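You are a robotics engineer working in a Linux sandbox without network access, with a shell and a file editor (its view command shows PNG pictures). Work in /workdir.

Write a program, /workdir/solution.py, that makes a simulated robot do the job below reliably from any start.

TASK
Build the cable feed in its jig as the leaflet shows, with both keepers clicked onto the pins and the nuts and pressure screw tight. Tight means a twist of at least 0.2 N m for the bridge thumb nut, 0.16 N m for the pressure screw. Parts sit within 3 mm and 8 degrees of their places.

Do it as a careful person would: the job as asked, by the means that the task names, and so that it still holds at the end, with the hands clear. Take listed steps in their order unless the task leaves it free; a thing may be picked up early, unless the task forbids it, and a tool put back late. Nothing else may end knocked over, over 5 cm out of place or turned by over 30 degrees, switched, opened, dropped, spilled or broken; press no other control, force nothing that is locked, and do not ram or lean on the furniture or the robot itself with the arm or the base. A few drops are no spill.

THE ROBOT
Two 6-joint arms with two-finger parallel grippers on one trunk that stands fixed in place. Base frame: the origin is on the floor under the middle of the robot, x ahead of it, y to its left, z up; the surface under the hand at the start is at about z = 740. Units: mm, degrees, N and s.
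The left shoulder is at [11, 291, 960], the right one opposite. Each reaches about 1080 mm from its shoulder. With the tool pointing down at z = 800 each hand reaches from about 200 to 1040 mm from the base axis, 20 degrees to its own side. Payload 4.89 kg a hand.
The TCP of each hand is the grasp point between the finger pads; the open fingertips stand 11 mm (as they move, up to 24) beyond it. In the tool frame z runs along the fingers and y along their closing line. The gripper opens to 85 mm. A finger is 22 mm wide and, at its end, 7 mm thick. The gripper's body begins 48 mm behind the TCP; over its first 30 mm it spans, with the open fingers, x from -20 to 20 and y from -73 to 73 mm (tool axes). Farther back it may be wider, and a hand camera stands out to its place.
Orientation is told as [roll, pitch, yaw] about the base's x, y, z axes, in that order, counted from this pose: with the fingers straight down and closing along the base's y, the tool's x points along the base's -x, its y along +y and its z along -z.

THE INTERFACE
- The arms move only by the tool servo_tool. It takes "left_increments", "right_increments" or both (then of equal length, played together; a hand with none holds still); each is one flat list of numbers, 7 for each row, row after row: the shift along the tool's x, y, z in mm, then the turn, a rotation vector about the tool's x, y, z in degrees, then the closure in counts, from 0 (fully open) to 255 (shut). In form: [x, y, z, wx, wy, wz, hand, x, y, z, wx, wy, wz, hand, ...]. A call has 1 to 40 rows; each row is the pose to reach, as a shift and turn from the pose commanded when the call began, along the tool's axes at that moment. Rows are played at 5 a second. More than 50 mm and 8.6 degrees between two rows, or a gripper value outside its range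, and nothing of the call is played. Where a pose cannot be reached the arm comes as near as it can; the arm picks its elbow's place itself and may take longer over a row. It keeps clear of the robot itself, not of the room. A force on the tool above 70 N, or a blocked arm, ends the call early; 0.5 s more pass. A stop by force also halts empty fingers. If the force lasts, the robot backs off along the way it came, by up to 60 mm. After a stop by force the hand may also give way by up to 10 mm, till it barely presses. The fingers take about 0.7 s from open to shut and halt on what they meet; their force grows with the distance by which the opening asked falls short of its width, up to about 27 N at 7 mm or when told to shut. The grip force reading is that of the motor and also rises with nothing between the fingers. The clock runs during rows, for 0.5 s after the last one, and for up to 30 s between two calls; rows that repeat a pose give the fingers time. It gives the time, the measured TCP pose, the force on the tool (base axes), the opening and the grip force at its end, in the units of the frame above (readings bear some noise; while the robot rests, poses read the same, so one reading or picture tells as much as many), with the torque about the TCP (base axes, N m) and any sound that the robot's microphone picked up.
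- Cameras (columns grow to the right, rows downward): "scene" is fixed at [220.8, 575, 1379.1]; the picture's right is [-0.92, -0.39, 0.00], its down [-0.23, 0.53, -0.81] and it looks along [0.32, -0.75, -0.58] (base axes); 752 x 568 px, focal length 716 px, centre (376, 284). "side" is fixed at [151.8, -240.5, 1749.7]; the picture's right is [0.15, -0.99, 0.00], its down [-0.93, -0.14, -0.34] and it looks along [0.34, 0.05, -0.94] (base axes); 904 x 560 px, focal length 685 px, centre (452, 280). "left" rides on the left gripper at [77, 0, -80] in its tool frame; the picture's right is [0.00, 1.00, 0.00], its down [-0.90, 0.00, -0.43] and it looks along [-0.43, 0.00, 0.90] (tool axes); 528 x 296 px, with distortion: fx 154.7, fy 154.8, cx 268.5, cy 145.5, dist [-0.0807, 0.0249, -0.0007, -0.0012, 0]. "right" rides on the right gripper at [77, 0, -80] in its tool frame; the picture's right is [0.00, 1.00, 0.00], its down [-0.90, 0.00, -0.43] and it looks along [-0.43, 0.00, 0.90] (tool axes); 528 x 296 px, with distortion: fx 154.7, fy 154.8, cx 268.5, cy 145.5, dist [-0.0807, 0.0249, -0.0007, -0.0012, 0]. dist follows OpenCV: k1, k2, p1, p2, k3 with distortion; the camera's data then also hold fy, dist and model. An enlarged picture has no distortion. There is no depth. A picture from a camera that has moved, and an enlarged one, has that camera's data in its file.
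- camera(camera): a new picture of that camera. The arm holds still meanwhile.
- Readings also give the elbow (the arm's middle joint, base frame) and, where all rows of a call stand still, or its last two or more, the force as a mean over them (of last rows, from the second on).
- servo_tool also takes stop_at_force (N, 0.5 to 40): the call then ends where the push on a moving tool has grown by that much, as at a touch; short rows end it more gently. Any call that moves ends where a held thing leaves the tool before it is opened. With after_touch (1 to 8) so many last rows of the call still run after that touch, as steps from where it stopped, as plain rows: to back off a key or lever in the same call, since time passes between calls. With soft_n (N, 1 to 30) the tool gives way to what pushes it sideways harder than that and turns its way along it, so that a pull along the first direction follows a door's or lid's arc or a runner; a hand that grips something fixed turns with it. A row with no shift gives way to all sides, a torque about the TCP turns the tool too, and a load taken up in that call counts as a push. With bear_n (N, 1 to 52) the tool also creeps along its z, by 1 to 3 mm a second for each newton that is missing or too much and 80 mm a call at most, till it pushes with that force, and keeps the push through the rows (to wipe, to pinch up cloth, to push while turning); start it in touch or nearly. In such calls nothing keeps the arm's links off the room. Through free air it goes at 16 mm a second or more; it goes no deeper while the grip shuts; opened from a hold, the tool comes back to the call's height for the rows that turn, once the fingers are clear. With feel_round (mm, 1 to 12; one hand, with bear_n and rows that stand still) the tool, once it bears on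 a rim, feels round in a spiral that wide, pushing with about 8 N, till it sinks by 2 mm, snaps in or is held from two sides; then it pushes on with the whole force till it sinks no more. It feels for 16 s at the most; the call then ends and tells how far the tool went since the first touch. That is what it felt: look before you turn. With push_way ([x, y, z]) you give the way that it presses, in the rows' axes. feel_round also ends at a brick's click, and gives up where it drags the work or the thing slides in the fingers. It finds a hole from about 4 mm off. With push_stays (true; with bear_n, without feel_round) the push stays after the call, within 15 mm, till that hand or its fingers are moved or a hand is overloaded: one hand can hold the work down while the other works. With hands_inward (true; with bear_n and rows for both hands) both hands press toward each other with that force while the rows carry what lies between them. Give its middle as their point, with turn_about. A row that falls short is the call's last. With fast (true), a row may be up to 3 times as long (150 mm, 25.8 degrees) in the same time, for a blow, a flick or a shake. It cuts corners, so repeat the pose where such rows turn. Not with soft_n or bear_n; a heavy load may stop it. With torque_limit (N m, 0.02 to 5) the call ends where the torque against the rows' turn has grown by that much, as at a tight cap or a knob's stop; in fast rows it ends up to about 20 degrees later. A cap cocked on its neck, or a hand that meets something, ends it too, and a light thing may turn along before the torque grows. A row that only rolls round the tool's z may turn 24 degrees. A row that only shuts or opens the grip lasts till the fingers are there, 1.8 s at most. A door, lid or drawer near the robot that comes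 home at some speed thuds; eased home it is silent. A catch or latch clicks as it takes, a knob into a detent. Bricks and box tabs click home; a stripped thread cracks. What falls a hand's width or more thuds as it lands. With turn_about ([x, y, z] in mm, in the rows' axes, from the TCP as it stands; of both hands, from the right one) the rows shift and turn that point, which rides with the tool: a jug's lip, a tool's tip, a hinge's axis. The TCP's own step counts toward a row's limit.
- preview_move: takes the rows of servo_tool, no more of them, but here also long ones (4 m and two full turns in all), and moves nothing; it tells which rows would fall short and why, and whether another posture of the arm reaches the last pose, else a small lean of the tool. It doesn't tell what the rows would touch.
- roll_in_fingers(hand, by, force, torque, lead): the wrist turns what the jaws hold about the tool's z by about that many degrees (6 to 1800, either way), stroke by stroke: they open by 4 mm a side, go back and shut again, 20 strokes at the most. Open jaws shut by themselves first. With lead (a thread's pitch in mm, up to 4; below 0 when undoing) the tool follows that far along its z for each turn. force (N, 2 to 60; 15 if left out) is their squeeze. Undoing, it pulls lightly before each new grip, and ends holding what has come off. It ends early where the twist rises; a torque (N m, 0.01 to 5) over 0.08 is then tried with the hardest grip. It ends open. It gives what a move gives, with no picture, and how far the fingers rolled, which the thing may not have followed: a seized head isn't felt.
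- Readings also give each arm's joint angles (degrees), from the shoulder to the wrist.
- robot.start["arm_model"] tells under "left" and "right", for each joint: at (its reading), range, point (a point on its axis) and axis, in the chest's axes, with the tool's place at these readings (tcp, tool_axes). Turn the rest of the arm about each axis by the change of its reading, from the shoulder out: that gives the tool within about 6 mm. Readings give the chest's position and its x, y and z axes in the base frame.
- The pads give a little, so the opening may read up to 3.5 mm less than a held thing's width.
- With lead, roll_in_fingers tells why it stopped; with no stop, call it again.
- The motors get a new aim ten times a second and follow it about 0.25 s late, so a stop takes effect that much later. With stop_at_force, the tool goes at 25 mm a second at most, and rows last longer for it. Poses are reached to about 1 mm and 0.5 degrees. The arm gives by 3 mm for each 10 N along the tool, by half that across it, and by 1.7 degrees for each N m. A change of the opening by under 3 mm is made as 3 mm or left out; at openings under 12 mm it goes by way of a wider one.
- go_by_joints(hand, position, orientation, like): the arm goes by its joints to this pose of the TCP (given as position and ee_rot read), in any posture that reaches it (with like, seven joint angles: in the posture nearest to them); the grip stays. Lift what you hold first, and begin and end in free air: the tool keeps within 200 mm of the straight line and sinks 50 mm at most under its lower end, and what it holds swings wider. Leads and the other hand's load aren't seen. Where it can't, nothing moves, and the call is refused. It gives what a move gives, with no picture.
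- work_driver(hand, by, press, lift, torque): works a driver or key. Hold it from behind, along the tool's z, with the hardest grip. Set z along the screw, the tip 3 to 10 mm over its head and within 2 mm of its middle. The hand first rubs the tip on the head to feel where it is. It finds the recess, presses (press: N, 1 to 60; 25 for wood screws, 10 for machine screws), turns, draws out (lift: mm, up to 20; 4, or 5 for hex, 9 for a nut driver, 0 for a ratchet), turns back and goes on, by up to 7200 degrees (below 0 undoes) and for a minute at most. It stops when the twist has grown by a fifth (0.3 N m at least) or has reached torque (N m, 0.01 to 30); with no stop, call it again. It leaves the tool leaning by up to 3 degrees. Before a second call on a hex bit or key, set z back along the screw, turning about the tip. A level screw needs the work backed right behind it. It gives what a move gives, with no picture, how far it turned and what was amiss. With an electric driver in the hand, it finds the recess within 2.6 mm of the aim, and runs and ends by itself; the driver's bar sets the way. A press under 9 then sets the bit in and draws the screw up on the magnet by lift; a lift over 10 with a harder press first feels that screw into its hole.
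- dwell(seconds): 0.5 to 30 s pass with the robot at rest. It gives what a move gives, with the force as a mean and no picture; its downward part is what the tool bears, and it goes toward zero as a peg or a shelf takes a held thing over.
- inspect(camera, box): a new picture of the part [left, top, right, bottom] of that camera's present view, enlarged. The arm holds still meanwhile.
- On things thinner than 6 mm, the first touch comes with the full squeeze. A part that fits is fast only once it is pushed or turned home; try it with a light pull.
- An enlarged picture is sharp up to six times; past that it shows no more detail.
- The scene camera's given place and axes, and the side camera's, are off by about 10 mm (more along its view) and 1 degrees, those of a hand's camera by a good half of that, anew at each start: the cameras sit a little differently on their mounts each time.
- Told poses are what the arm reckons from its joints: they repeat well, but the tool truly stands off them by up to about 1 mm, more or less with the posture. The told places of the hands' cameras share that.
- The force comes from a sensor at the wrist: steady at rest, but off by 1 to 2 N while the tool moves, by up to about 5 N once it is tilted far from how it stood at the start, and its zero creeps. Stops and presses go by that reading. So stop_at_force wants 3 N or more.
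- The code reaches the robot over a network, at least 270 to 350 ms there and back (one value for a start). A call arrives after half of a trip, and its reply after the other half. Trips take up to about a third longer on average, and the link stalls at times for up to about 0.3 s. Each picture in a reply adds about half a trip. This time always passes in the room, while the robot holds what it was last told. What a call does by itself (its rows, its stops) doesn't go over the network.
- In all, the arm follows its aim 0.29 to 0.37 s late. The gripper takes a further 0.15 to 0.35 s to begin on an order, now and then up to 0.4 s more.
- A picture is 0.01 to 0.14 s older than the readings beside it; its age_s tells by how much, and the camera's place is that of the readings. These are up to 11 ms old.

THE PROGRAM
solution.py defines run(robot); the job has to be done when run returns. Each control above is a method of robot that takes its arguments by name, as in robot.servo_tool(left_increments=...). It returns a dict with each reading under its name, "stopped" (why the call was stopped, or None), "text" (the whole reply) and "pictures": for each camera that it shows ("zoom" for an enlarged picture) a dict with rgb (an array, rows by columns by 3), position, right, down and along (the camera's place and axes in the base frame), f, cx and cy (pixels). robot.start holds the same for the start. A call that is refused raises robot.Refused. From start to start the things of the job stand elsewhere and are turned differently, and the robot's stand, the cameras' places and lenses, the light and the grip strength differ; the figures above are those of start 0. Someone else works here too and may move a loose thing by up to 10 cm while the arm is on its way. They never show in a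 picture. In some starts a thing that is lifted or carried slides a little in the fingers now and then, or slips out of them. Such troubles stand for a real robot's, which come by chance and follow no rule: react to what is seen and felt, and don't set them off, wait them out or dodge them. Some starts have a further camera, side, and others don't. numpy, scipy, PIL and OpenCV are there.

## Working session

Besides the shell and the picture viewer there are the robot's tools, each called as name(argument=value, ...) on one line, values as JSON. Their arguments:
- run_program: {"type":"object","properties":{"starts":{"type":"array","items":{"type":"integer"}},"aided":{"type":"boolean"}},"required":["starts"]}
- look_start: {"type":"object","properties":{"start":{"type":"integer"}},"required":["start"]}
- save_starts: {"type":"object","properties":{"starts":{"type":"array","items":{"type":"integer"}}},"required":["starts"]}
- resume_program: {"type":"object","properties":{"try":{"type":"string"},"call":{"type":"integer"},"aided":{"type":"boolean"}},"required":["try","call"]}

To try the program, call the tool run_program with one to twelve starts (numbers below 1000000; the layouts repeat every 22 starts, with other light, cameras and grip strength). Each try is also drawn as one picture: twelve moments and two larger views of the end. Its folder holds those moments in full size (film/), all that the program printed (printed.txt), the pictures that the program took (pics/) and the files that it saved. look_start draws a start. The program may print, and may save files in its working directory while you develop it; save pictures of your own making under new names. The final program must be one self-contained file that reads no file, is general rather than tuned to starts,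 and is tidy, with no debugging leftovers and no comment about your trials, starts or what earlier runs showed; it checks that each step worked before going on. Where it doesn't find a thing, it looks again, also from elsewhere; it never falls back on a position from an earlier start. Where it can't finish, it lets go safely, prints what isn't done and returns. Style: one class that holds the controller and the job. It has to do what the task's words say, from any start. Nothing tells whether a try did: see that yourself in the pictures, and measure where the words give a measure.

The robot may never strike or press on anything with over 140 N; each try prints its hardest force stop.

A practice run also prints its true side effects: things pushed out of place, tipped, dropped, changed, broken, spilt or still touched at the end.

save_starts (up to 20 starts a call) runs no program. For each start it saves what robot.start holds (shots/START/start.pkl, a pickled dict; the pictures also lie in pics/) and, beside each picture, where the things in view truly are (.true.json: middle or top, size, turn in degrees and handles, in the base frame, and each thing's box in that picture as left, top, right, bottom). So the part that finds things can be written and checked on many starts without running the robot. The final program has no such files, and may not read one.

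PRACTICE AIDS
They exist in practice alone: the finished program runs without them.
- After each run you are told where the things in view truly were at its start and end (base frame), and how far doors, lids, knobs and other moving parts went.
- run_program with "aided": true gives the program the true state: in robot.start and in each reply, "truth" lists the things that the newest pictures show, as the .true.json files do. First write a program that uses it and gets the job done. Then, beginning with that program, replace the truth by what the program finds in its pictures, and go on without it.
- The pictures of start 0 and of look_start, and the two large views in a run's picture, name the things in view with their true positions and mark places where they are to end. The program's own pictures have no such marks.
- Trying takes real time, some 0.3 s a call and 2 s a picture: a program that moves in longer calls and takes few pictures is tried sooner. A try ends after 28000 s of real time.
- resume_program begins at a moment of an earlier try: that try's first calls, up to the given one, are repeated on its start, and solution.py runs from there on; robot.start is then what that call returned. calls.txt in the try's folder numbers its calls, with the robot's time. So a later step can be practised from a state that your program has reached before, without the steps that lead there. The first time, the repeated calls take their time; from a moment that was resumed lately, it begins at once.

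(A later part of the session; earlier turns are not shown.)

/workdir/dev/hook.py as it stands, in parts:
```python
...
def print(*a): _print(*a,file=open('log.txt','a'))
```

View /workdir/runs/026_start102/film.png

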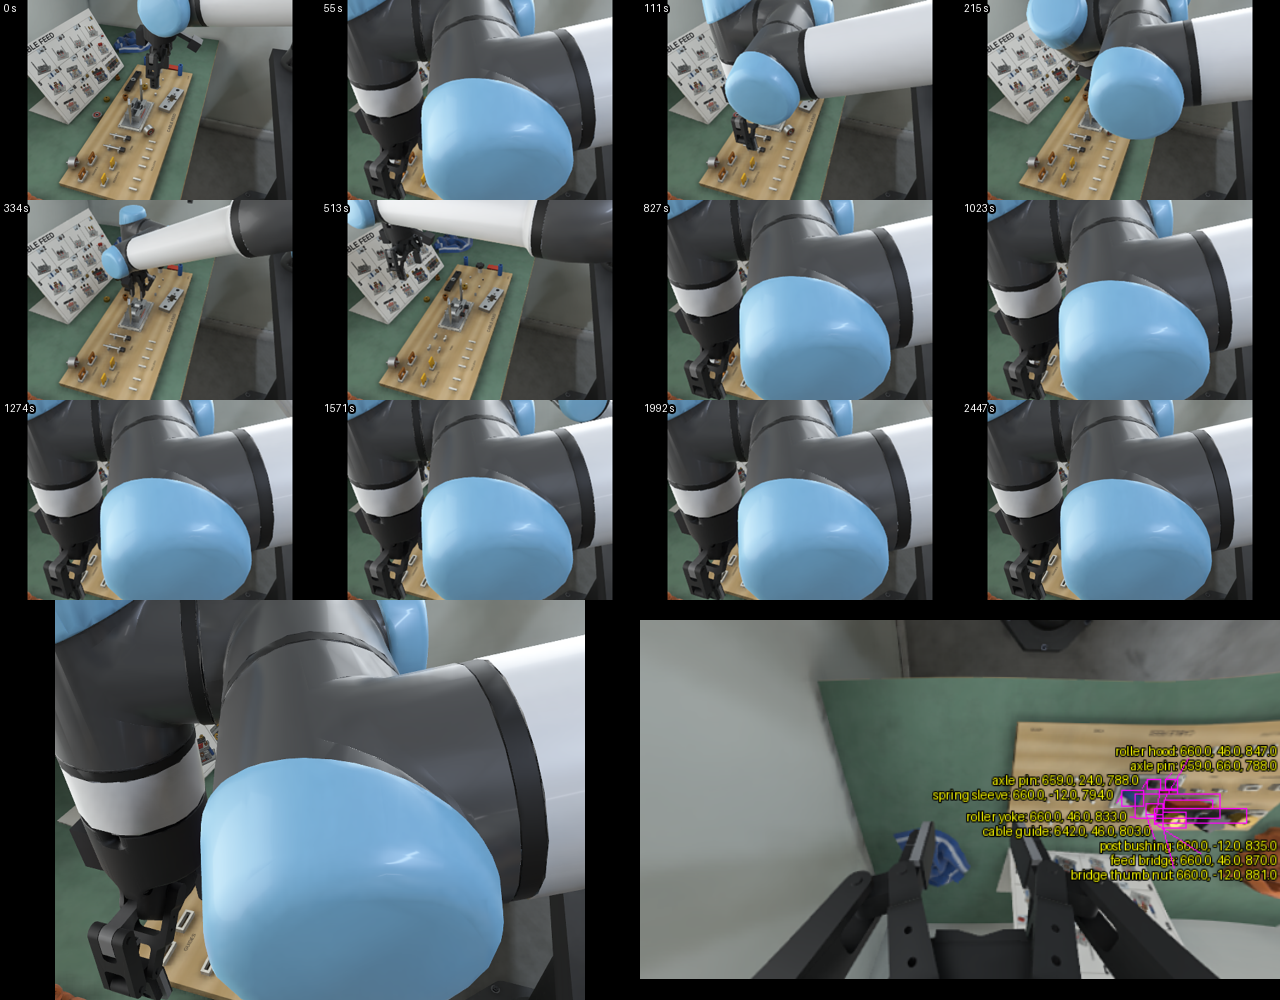

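```bash
cd /workdir && cat > dev/ends.py <<'EOF'
import sys,glob,cv2,numpy as np
rows=[]
for r in sys.argv[1:]:
    F=sorted(glob.glob(r+'/pics/*_zoom.png'),key=lambda f:int(f.split('/')[-1].split('_')[0]))
    ims=[cv2.resize(cv2.imread(F[i]),(440,247),interpolation=cv2.INTER_AREA) for i in (-6,-5,-2,-1)]
    cv2.putText(ims[0],r[5:],(3,16),0,0.6,(0,0,255),2); rows.append(np.hstack(ims))
cv2.imwrite('pics/m.png',np.vstack(rows))
EOF
python3 dev/ends.py runs/026_start10[0-3]; cp pics/m.png pics/m1.png; python3 dev/ends.py runs/026_start10[4-7]
```

```text
(no output)
```

View /workdir/pics/m1.png

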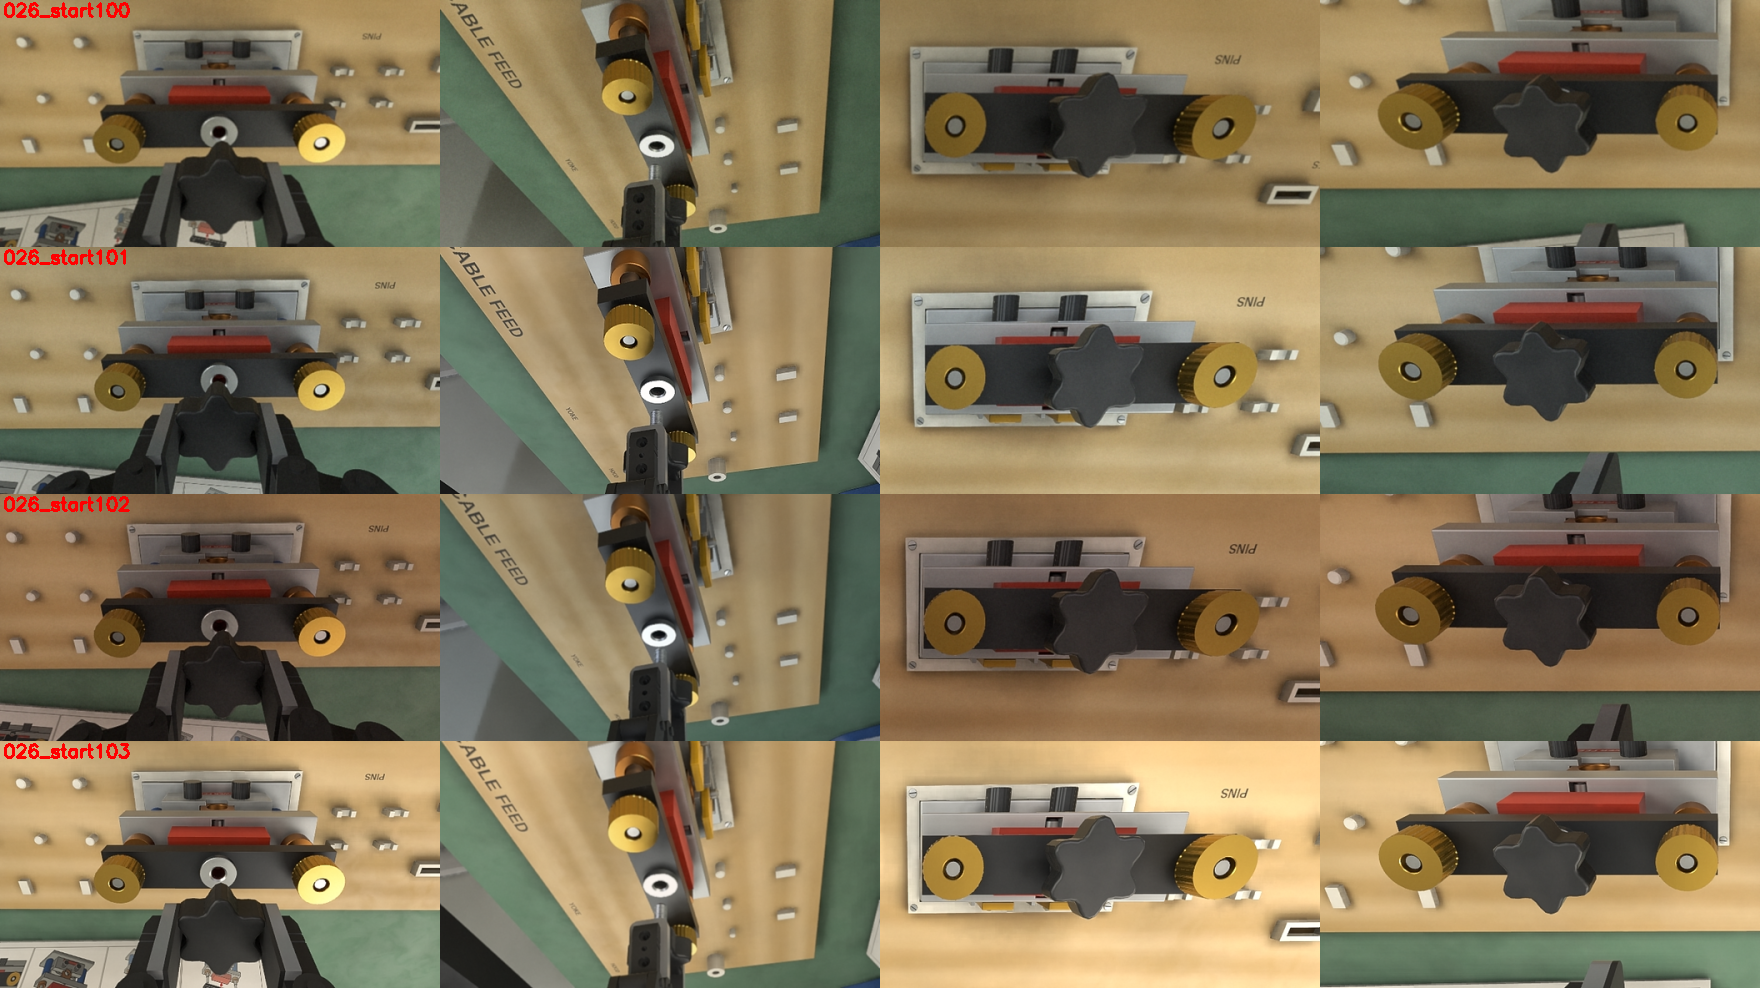

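View /workdir/pics/m.png

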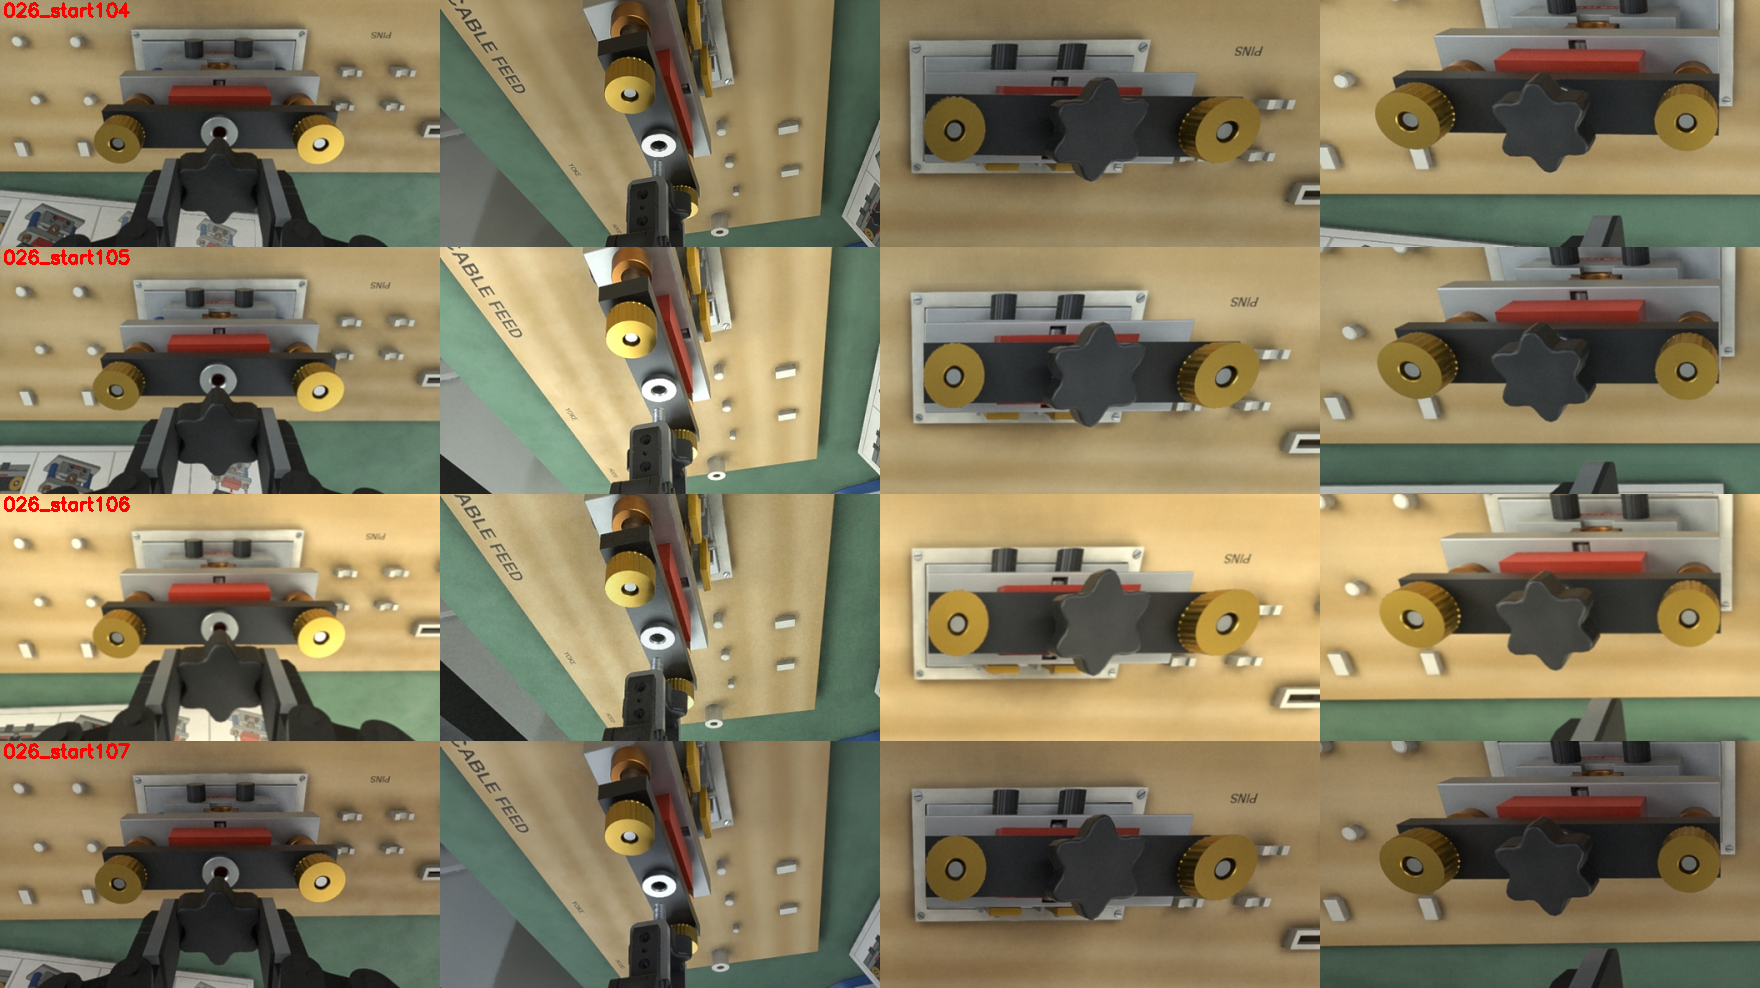

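run_program(starts=[108,109,110,111,112,113,114,115])

```text
start 108: the program ran to its end; ended at 1957 s after 647 calls; force stops 0; side effects: none; picture: runs/027_start108/film.png
truly, at the start (base frame, mm): lower roller middle [373.0, 83.0, 758.0], turned 168.0 degrees; axle pin middle [574.0, 120.0, 770.0], turned -90.0 degrees; cable guide middle [620.0, 230.0, 774.0], turned -90.0 degrees; spring sleeve middle [624.0, -77.0, 784.0], turned -51.0 degrees; post bushing middle [544.0, -358.0, 752.0], turned -145.0 degrees; lower roller middle [490.0, 236.0, 775.0], turned 128.0 degrees; axle pin middle [574.0, 170.0, 770.0], turned -90.0 degrees; cable guide middle [620.0, 288.0, 774.0], turned -90.0 degrees; spring sleeve middle [491.0, -62.0, 784.0], turned -99.0 degrees; post bushing middle [540.0, -246.0, 769.0], turned 52.0 degrees; roller yoke middle [457.0, -165.0, 769.0], turned -90.0 degrees; top roller middle [411.0, 159.0, 775.0], turned 45.0 degrees; roller hood middle [489.0, -363.0, 759.0], turned 104.0 degrees; feed bridge middle [645.0, -190.0, 770.0], turned -90.0 degrees; pin keeper middle [550.0, 230.0, 776.0], turned -90.0 degrees; bridge thumb nut middle [612.0, -332.0, 765.0], turned 176.0 degrees
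truly, at the end (base frame, mm): lower roller middle [561.0, 16.0, 787.0], turned -90.0 degrees; axle pin middle [559.0, 16.0, 788.0], turned -90.0 degrees; cable guide middle [578.0, -5.0, 803.0], turned -90.0 degrees; spring sleeve middle [560.0, 52.0, 794.0], turned -44.0 degrees; post bushing middle [560.0, -62.0, 835.0], turned -72.0 degrees; lower roller middle [561.0, -26.0, 787.0], turned 90.0 degrees; axle pin middle [559.0, -26.0, 788.0], turned -90.0 degrees; cable guide middle [542.0, -5.0, 803.0], turned -90.0 degrees; spring sleeve middle [560.0, -62.0, 794.0], turned -83.0 degrees; post bushing middle [561.0, 52.0, 835.0], turned 48.0 degrees; roller yoke middle [560.0, -5.0, 833.0], turned -90.0 degrees; top roller middle [560.0, -5.0, 831.0], turned -90.0 degrees; roller hood middle [560.0, -5.0, 847.0], turned 89.0 degrees; feed bridge middle [560.0, -5.0, 870.0], turned -90.0 degrees; pin keeper middle [589.0, 16.0, 799.0], turned -90.0 degrees; bridge thumb nut middle [560.0, -62.0, 881.0], turned 138.0 degrees
The cable feed is built.

start 109: the program ran to its end; ended at 1984 s after 683 calls; force stops 0; side effects: none; picture: runs/027_start109/film.png
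truly, at the start (base frame, mm): lower roller middle [670.0, 144.0, 775.0], turned 137.0 degrees; axle pin middle [574.0, 70.0, 770.0], turned -90.0 degrees; cable guide middle [620.0, 180.0, 774.0], turned -90.0 degrees; spring sleeve middle [623.0, -128.0, 784.0], turned 53.0 degrees; post bushing middle [527.0, -240.0, 769.0], turned -90.0 degrees; lower roller middle [371.0, 220.0, 758.0], turned -10.0 degrees; axle pin middle [574.0, 120.0, 770.0], turned -90.0 degrees; cable guide middle [620.0, 238.0, 774.0], turned -90.0 degrees; spring sleeve middle [437.0, -116.0, 784.0], turned -144.0 degrees; post bushing middle [635.0, -351.0, 769.0], turned -131.0 degrees; roller yoke middle [434.0, -227.0, 769.0], turned -92.0 degrees; top roller middle [421.0, -50.0, 775.0], turned -178.0 degrees; roller hood middle [584.0, -424.0, 750.0], turned 105.0 degrees; feed bridge middle [645.0, -240.0, 770.0], turned -90.0 degrees; pin keeper middle [550.0, 180.0, 776.0], turned -90.0 degrees; bridge thumb nut middle [462.0, -416.0, 748.0], turned 118.0 degrees
truly, at the end (base frame, mm): lower roller middle [561.0, -34.0, 787.0], turned -90.0 degrees; axle pin middle [560.0, -34.0, 788.0], turned -91.0 degrees; cable guide middle [578.0, -55.0, 803.0], turned -90.0 degrees; spring sleeve middle [561.0, 2.0, 794.0], turned 44.0 degrees; post bushing middle [561.0, 2.0, 835.0], turned -103.0 degrees; lower roller middle [560.0, -76.0, 787.0], turned -91.0 degrees; axle pin middle [559.0, -76.0, 788.0], turned -91.0 degrees; cable guide middle [542.0, -55.0, 803.0], turned -90.0 degrees; spring sleeve middle [560.0, -112.0, 794.0], turned -79.0 degrees; post bushing middle [560.0, -112.0, 835.0], turned -131.0 degrees; roller yoke middle [560.0, -54.0, 833.0], turned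 -91.0 degrees; top roller middle [560.0, -55.0, 831.0], turned 89.0 degrees; roller hood middle [560.0, -55.0, 847.0], turned 89.0 degrees; feed bridge middle [560.0, -54.0, 870.0], turned -90.0 degrees; pin keeper middle [589.0, -34.0, 799.0], turned -90.0 degrees; bridge thumb nut middle [560.0, -112.0, 881.0], turned -164.0 degrees
Trouble: the thumb nut is no longer where it was.
The cable feed is built.

start 110: the program ran to its end; ended at 2521 s after 800 calls; force stops 0; side effects: none; picture: runs/027_start110/film.png
truly, at the start (base frame, mm): lower roller middle [658.0, 68.0, 775.0], turned 141.0 degrees; axle pin middle [574.0, 20.0, 770.0], turned -90.0 degrees; cable guide middle [620.0, 130.0, 774.0], turned -90.0 degrees; spring sleeve middle [649.0, -160.0, 784.0], turned 122.0 degrees; post bushing middle [573.0, -350.0, 769.0], turned -21.0 degrees; lower roller middle [379.0, 129.0, 758.0], turned 63.0 degrees; axle pin middle [574.0, 70.0, 770.0], turned -90.0 degrees; cable guide middle [620.0, 188.0, 774.0], turned -90.0 degrees; spring sleeve middle [566.0, -208.0, 784.0], turned 31.0 degrees; post bushing middle [733.0, -312.0, 752.0], turned 82.0 degrees; roller yoke middle [432.0, -225.0, 769.0], turned 117.0 degrees; top roller middle [661.0, -27.0, 775.0], turned -2.0 degrees; roller hood middle [458.0, -451.0, 762.0], turned -65.0 degrees; feed bridge middle [645.0, -290.0, 770.0], turned -90.0 degrees; pin keeper middle [550.0, 130.0, 776.0], turned -90.0 degrees; bridge thumb nut middle [609.0, -434.0, 765.0], turned -94.0 degrees
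truly, at the end (base frame, mm): lower roller middle [560.0, -84.0, 787.0], turned -90.0 degrees; axle pin middle [559.0, -84.0, 788.0], turned -90.0 degrees; cable guide middle [578.0, -105.0, 803.0], turned -90.0 degrees; spring sleeve middle [560.0, -48.0, 794.0], turned 118.0 degrees; post bushing middle [560.0, -162.0, 835.0], turned -24.0 degrees; lower roller middle [560.0, -126.0, 787.0], turned -90.0 degrees; axle pin middle [558.0, -126.0, 788.0], turned 90.0 degrees; cable guide middle [542.0, -105.0, 803.0], turned -90.0 degrees; spring sleeve middle [560.0, -162.0, 794.0], turned 83.0 degrees; post bushing middle [560.0, -48.0, 835.0], turned 67.0 degrees; roller yoke middle [560.0, -105.0, 833.0], turned 90.0 degrees; top roller middle [560.0, -105.0, 831.0], turned 90.0 degrees; roller hood middle [560.0, -105.0, 847.0], turned -90.0 degrees; feed bridge middle [560.0, -105.0, 870.0], turned -90.0 degrees; pin keeper middle [589.0, -84.0, 799.0], turned -90.0 degrees; bridge thumb nut middle [560.0, -48.0, 881.0], turned -143.0 degrees
Trouble: the axle pin slipped out of the fingers.
Trouble: the top roller slipped out of the fingers.
The cable feed is built.

start 111: the program ran to its end; ended at 1915 s after 638 calls; force stops 0; side effects: none; picture: runs/027_start111/film.png
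truly, at the start (base frame, mm): lower roller middle [437.0, 343.0, 758.0], turned -65.0 degrees; axle pin middle [624.0, 220.0, 770.0], turned -90.0 degrees; cable guide middle [670.0, 330.0, 774.0], turned -90.0 degrees; spring sleeve middle [647.0, -102.0, 784.0], turned 44.0 degrees; post bushing middle [690.0, 9.0, 769.0], turned 136.0 degrees; lower roller middle [527.0, 115.0, 775.0], turned 12.0 degrees; axle pin middle [624.0, 270.0, 770.0], turned -90.0 degrees; cable guide middle [670.0, 388.0, 774.0], turned -90.0 degrees; spring sleeve middle [701.0, -204.0, 784.0], turned 170.0 degrees; post bushing middle [558.0, -256.0, 752.0], turned 136.0 degrees; roller yoke middle [517.0, -29.0, 769.0], turned -112.0 degrees; top roller middle [684.0, 114.0, 775.0], turned -152.0 degrees; roller hood middle [479.0, -252.0, 757.0], turned 178.0 degrees; feed bridge middle [695.0, -90.0, 770.0], turned -90.0 degrees; pin keeper middle [600.0, 330.0, 776.0], turned -90.0 degrees; bridge thumb nut middle [561.0, -155.0, 765.0], turned 163.0 degrees
truly, at the end (base frame, mm): lower roller middle [611.0, 74.0, 787.0], turned -90.0 degrees; axle pin middle [610.0, 116.0, 788.0], turned -90.0 degrees; cable guide middle [628.0, 95.0, 803.0], turned -91.0 degrees; spring sleeve middle [610.0, 153.0, 794.0], turned 41.0 degrees; post bushing middle [611.0, 152.0, 835.0], turned 135.0 degrees; lower roller middle [611.0, 116.0, 787.0], turned 90.0 degrees; axle pin middle [609.0, 74.0, 788.0], turned -90.0 degrees; cable guide middle [592.0, 95.0, 803.0], turned -90.0 degrees; spring sleeve middle [610.0, 38.0, 794.0], turned 172.0 degrees; post bushing middle [610.0, 38.0, 835.0], turned -151.0 degrees; roller yoke middle [610.0, 95.0, 833.0], turned 90.0 degrees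; top roller middle [610.0, 95.0, 831.0], turned 90.0 degrees; roller hood middle [610.0, 95.0, 847.0], turned 89.0 degrees; feed bridge middle [610.0, 95.0, 870.0], turned -90.0 degrees; pin keeper middle [639.0, 116.0, 799.0], turned -90.0 degrees; bridge thumb nut middle [611.0, 152.0, 881.0], turned 110.0 degrees
The cable feed is built.

start 112: the program ran to its end; ended at 1788 s after 604 calls; force stops 0; side effects: none; picture: runs/027_start112/film.png
truly, at the start (base frame, mm): lower roller middle [578.0, -94.0, 775.0], turned 27.0 degrees; axle pin middle [674.0, 20.0, 770.0], turned -90.0 degrees; cable guide middle [720.0, 130.0, 774.0], turned -90.0 degrees; spring sleeve middle [629.0, -345.0, 784.0], turned 13.0 degrees; post bushing middle [550.0, -273.0, 769.0], turned 23.0 degrees; lower roller middle [479.0, 97.0, 758.0], turned 154.0 degrees; axle pin middle [674.0, 70.0, 770.0], turned -90.0 degrees; cable guide middle [720.0, 188.0, 774.0], turned -90.0 degrees; spring sleeve middle [738.0, -168.0, 784.0], turned 101.0 degrees; post bushing middle [597.0, -262.0, 769.0], turned 4.0 degrees; roller yoke middle [533.0, -167.0, 769.0], turned -16.0 degrees; top roller middle [471.0, 14.0, 758.0], turned -4.0 degrees; roller hood middle [653.0, -473.0, 750.0], turned 138.0 degrees; feed bridge middle [745.0, -290.0, 770.0], turned -90.0 degrees; pin keeper middle [650.0, 130.0, 776.0], turned -90.0 degrees; bridge thumb nut middle [539.0, -389.0, 765.0], turned 131.0 degrees
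truly, at the end (base frame, mm): lower roller middle [661.0, -84.0, 787.0], turned 90.0 degrees; axle pin middle [660.0, -84.0, 788.0], turned -90.0 degrees; cable guide middle [678.0, -105.0, 803.0], turned -90.0 degrees; spring sleeve middle [660.0, -162.0, 794.0], turned 15.0 degrees; post bushing middle [660.0, -163.0, 835.0], turned 20.0 degrees; lower roller middle [661.0, -127.0, 787.0], turned 90.0 degrees; axle pin middle [659.0, -127.0, 788.0], turned -90.0 degrees; cable guide middle [643.0, -105.0, 803.0], turned -90.0 degrees; spring sleeve middle [661.0, -49.0, 794.0], turned 96.0 degrees; post bushing middle [661.0, -49.0, 835.0], turned 9.0 degrees; roller yoke middle [660.0, -106.0, 833.0], turned -90.0 degrees; top roller middle [660.0, -105.0, 831.0], turned 90.0 degrees; roller hood middle [660.0, -106.0, 847.0], turned 89.0 degrees; feed bridge middle [660.0, -105.0, 870.0], turned -90.0 degrees; pin keeper middle [689.0, -85.0, 799.0], turned -91.0 degrees; bridge thumb nut middle [660.0, -162.0, 881.0], turned 88.0 degrees
The cable feed is built.

start 113: the program ran to its end; ended at 1955 s after 661 calls; force stops 0; side effects: none; picture: runs/027_start113/film.png
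truly, at the start (base frame, mm): lower roller middle [536.0, 282.0, 775.0], turned 155.0 degrees; axle pin middle [624.0, 170.0, 770.0], turned -90.0 degrees; cable guide middle [670.0, 280.0, 774.0], turned -90.0 degrees; spring sleeve middle [481.0, -205.0, 784.0], turned -150.0 degrees; post bushing middle [550.0, -135.0, 769.0], turned 28.0 degrees; lower roller middle [499.0, 119.0, 775.0], turned 118.0 degrees; axle pin middle [624.0, 220.0, 770.0], turned -90.0 degrees; cable guide middle [670.0, 338.0, 774.0], turned -90.0 degrees; spring sleeve middle [491.0, -101.0, 784.0], turned -92.0 degrees; post bushing middle [484.0, -158.0, 769.0], turned 120.0 degrees; roller yoke middle [487.0, -23.0, 769.0], turned 13.0 degrees; top roller middle [728.0, 247.0, 775.0], turned 11.0 degrees; roller hood middle [484.0, -315.0, 750.0], turned 22.0 degrees; feed bridge middle [695.0, -140.0, 770.0], turned -90.0 degrees; pin keeper middle [600.0, 280.0, 776.0], turned -90.0 degrees; bridge thumb nut middle [557.0, -232.0, 765.0], turned -62.0 degrees
truly, at the end (base frame, mm): lower roller middle [611.0, 24.0, 787.0], turned 90.0 degrees; axle pin middle [610.0, 66.0, 788.0], turned -90.0 degrees; cable guide middle [628.0, 44.0, 803.0], turned -90.0 degrees; spring sleeve middle [610.0, -13.0, 794.0], turned -141.0 degrees; post bushing middle [611.0, 102.0, 835.0], turned 29.0 degrees; lower roller middle [611.0, 66.0, 787.0], turned -90.0 degrees; axle pin middle [609.0, 24.0, 788.0], turned -90.0 degrees; cable guide middle [592.0, 45.0, 803.0], turned 90.0 degrees; spring sleeve middle [611.0, 102.0, 794.0], turned -91.0 degrees; post bushing middle [610.0, -12.0, 835.0], turned 128.0 degrees; roller yoke middle [611.0, 45.0, 833.0], turned -90.0 degrees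; top roller middle [610.0, 45.0, 831.0], turned 90.0 degrees; roller hood middle [611.0, 44.0, 847.0], turned -90.0 degrees; feed bridge middle [611.0, 45.0, 870.0], turned -90.0 degrees; pin keeper middle [639.0, 66.0, 799.0], turned -90.0 degrees; bridge thumb nut middle [610.0, -12.0, 881.0], turned -4.0 degrees
Trouble: the cable guide does not go in.
Trouble: the post bushing slipped out of the fingers.
The cable feed is built.

start 114: the program ran to its end; ended at 1985 s after 681 calls; force stops 0; side effects: none; picture: runs/027_start114/film.png
truly, at the start (base frame, mm): lower roller middle [421.0, 36.0, 775.0], turned -139.0 degrees; axle pin middle [524.0, 70.0, 770.0], turned -90.0 degrees; cable guide middle [570.0, 180.0, 774.0], turned -90.0 degrees; spring sleeve middle [613.0, -343.0, 784.0], turned -90.0 degrees; post bushing middle [681.0, -207.0, 752.0], turned -55.0 degrees; lower roller middle [376.0, 177.0, 775.0], turned 145.0 degrees; axle pin middle [524.0, 120.0, 770.0], turned -90.0 degrees; cable guide middle [570.0, 238.0, 774.0], turned -90.0 degrees; spring sleeve middle [568.0, -340.0, 784.0], turned -1.0 degrees; post bushing middle [591.0, -403.0, 752.0], turned -167.0 degrees; roller yoke middle [407.0, -215.0, 769.0], turned -90.0 degrees; top roller middle [322.0, 112.0, 758.0], turned 135.0 degrees; roller hood middle [423.0, -400.0, 762.0], turned -127.0 degrees; feed bridge middle [595.0, -240.0, 770.0], turned -90.0 degrees; pin keeper middle [500.0, 180.0, 776.0], turned -90.0 degrees; bridge thumb nut middle [463.0, -251.0, 765.0], turned -5.0 degrees
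truly, at the end (base frame, mm): lower roller middle [511.0, -34.0, 787.0], turned -90.0 degrees; axle pin middle [509.0, -34.0, 788.0], turned -90.0 degrees; cable guide middle [529.0, -55.0, 803.0], turned -90.0 degrees; spring sleeve middle [510.0, -111.0, 794.0], turned -93.0 degrees; post bushing middle [511.0, 2.0, 835.0], turned 150.0 degrees; lower roller middle [511.0, -76.0, 787.0], turned 89.0 degrees; axle pin middle [509.0, -76.0, 788.0], turned -90.0 degrees; cable guide middle [493.0, -55.0, 803.0], turned -90.0 degrees; spring sleeve middle [510.0, 2.0, 794.0], turned 3.0 degrees; post bushing middle [510.0, -112.0, 835.0], turned -149.0 degrees; roller yoke middle [510.0, -55.0, 833.0], turned -90.0 degrees; top roller middle [510.0, -55.0, 831.0], turned -90.0 degrees; roller hood middle [511.0, -55.0, 847.0], turned 89.0 degrees; feed bridge middle [510.0, -54.0, 870.0], turned -90.0 degrees; pin keeper middle [539.0, -34.0, 799.0], turned -90.0 degrees; bridge thumb nut middle [510.0, -112.0, 881.0], turned 42.0 degrees
Trouble: the post bushing slipped out of the fingers.
The cable feed is built.

start 115: the program ran to its end; ended at 2306 s after 790 calls; force stops 0; side effects: none; picture: runs/027_start115/film.png
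truly, at the start (base frame, mm): lower roller middle [774.0, 116.0, 775.0], turned 42.0 degrees; axle pin middle [674.0, 170.0, 770.0], turned -90.0 degrees; cable guide middle [720.0, 280.0, 774.0], turned -90.0 degrees; spring sleeve middle [537.0, -7.0, 784.0], turned -81.0 degrees; post bushing middle [589.0, -310.0, 752.0], turned 10.0 degrees; lower roller middle [812.0, 332.0, 750.0], turned -124.0 degrees; axle pin middle [674.0, 220.0, 770.0], turned -90.0 degrees; cable guide middle [720.0, 338.0, 774.0], turned -90.0 degrees; spring sleeve middle [725.0, -13.0, 784.0], turned -167.0 degrees; post bushing middle [556.0, -272.0, 769.0], turned 179.0 degrees; roller yoke middle [541.0, -138.0, 769.0], turned 87.0 degrees; top roller middle [589.0, 55.0, 775.0], turned -101.0 degrees; roller hood middle [687.0, -320.0, 750.0], turned -31.0 degrees; feed bridge middle [745.0, -140.0, 770.0], turned -90.0 degrees; pin keeper middle [650.0, 280.0, 776.0], turned -90.0 degrees; bridge thumb nut middle [604.0, -243.0, 765.0], turned 38.0 degrees
truly, at the end (base frame, mm): lower roller middle [661.0, 66.0, 787.0], turned 90.0 degrees; axle pin middle [659.0, 66.0, 788.0], turned -90.0 degrees; cable guide middle [678.0, 45.0, 803.0], turned -90.0 degrees; spring sleeve middle [660.0, -12.0, 794.0], turned -2.0 degrees; post bushing middle [660.0, -12.0, 835.0], turned 72.0 degrees; lower roller middle [661.0, 24.0, 787.0], turned 90.0 degrees; axle pin middle [659.0, 24.0, 788.0], turned -90.0 degrees; cable guide middle [642.0, 45.0, 803.0], turned -90.0 degrees; spring sleeve middle [660.0, 102.0, 794.0], turned -166.0 degrees; post bushing middle [661.0, 102.0, 835.0], turned 180.0 degrees; roller yoke middle [661.0, 45.0, 833.0], turned 90.0 degrees; top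 roller middle [661.0, 45.0, 831.0], turned -90.0 degrees; roller hood middle [661.0, 45.0, 847.0], turned -91.0 degrees; feed bridge middle [660.0, 45.0, 870.0], turned -90.0 degrees; pin keeper middle [689.0, 66.0, 799.0], turned -91.0 degrees; bridge thumb nut middle [660.0, -12.0, 881.0], turned 34.0 degrees
Trouble: the thumb nut slipped out of the fingers.
Trouble: the thumb nut is no longer where it was.
Trouble: the thumb nut slipped out of the fingers.
The cable feed is built.
```

```bash
cd /workdir; python3 dev/ends.py runs/027_start10[89] runs/027_start11[01]; cp pics/m.png pics/m1.png; python3 dev/ends.py runs/027_start11[2-5]; cp pics/m.png pics/m2.png; python3 - <<'EOF'
import glob,cv2,numpy as np
F=sorted(glob.glob('runs/027_start110/pics/*_zoom.png'),key=lambda f:int(f.split('/')[-1].split('_')[0]))
print(len(F))
ims=[]
for i in range(44,104,1):
    im=cv2.resize(cv2.imread(F[i]),(176,99),interpolation=cv2.INTER_AREA); cv2.putText(im,str(i),(3,14),0,0.5,(0,0,255),1); ims.append(im)
cv2.imwrite('pics/m.png',np.vstack([np.hstack(ims[i:i+10]) for i in range(0,60,10)]))
EOF
```

```text
265
```

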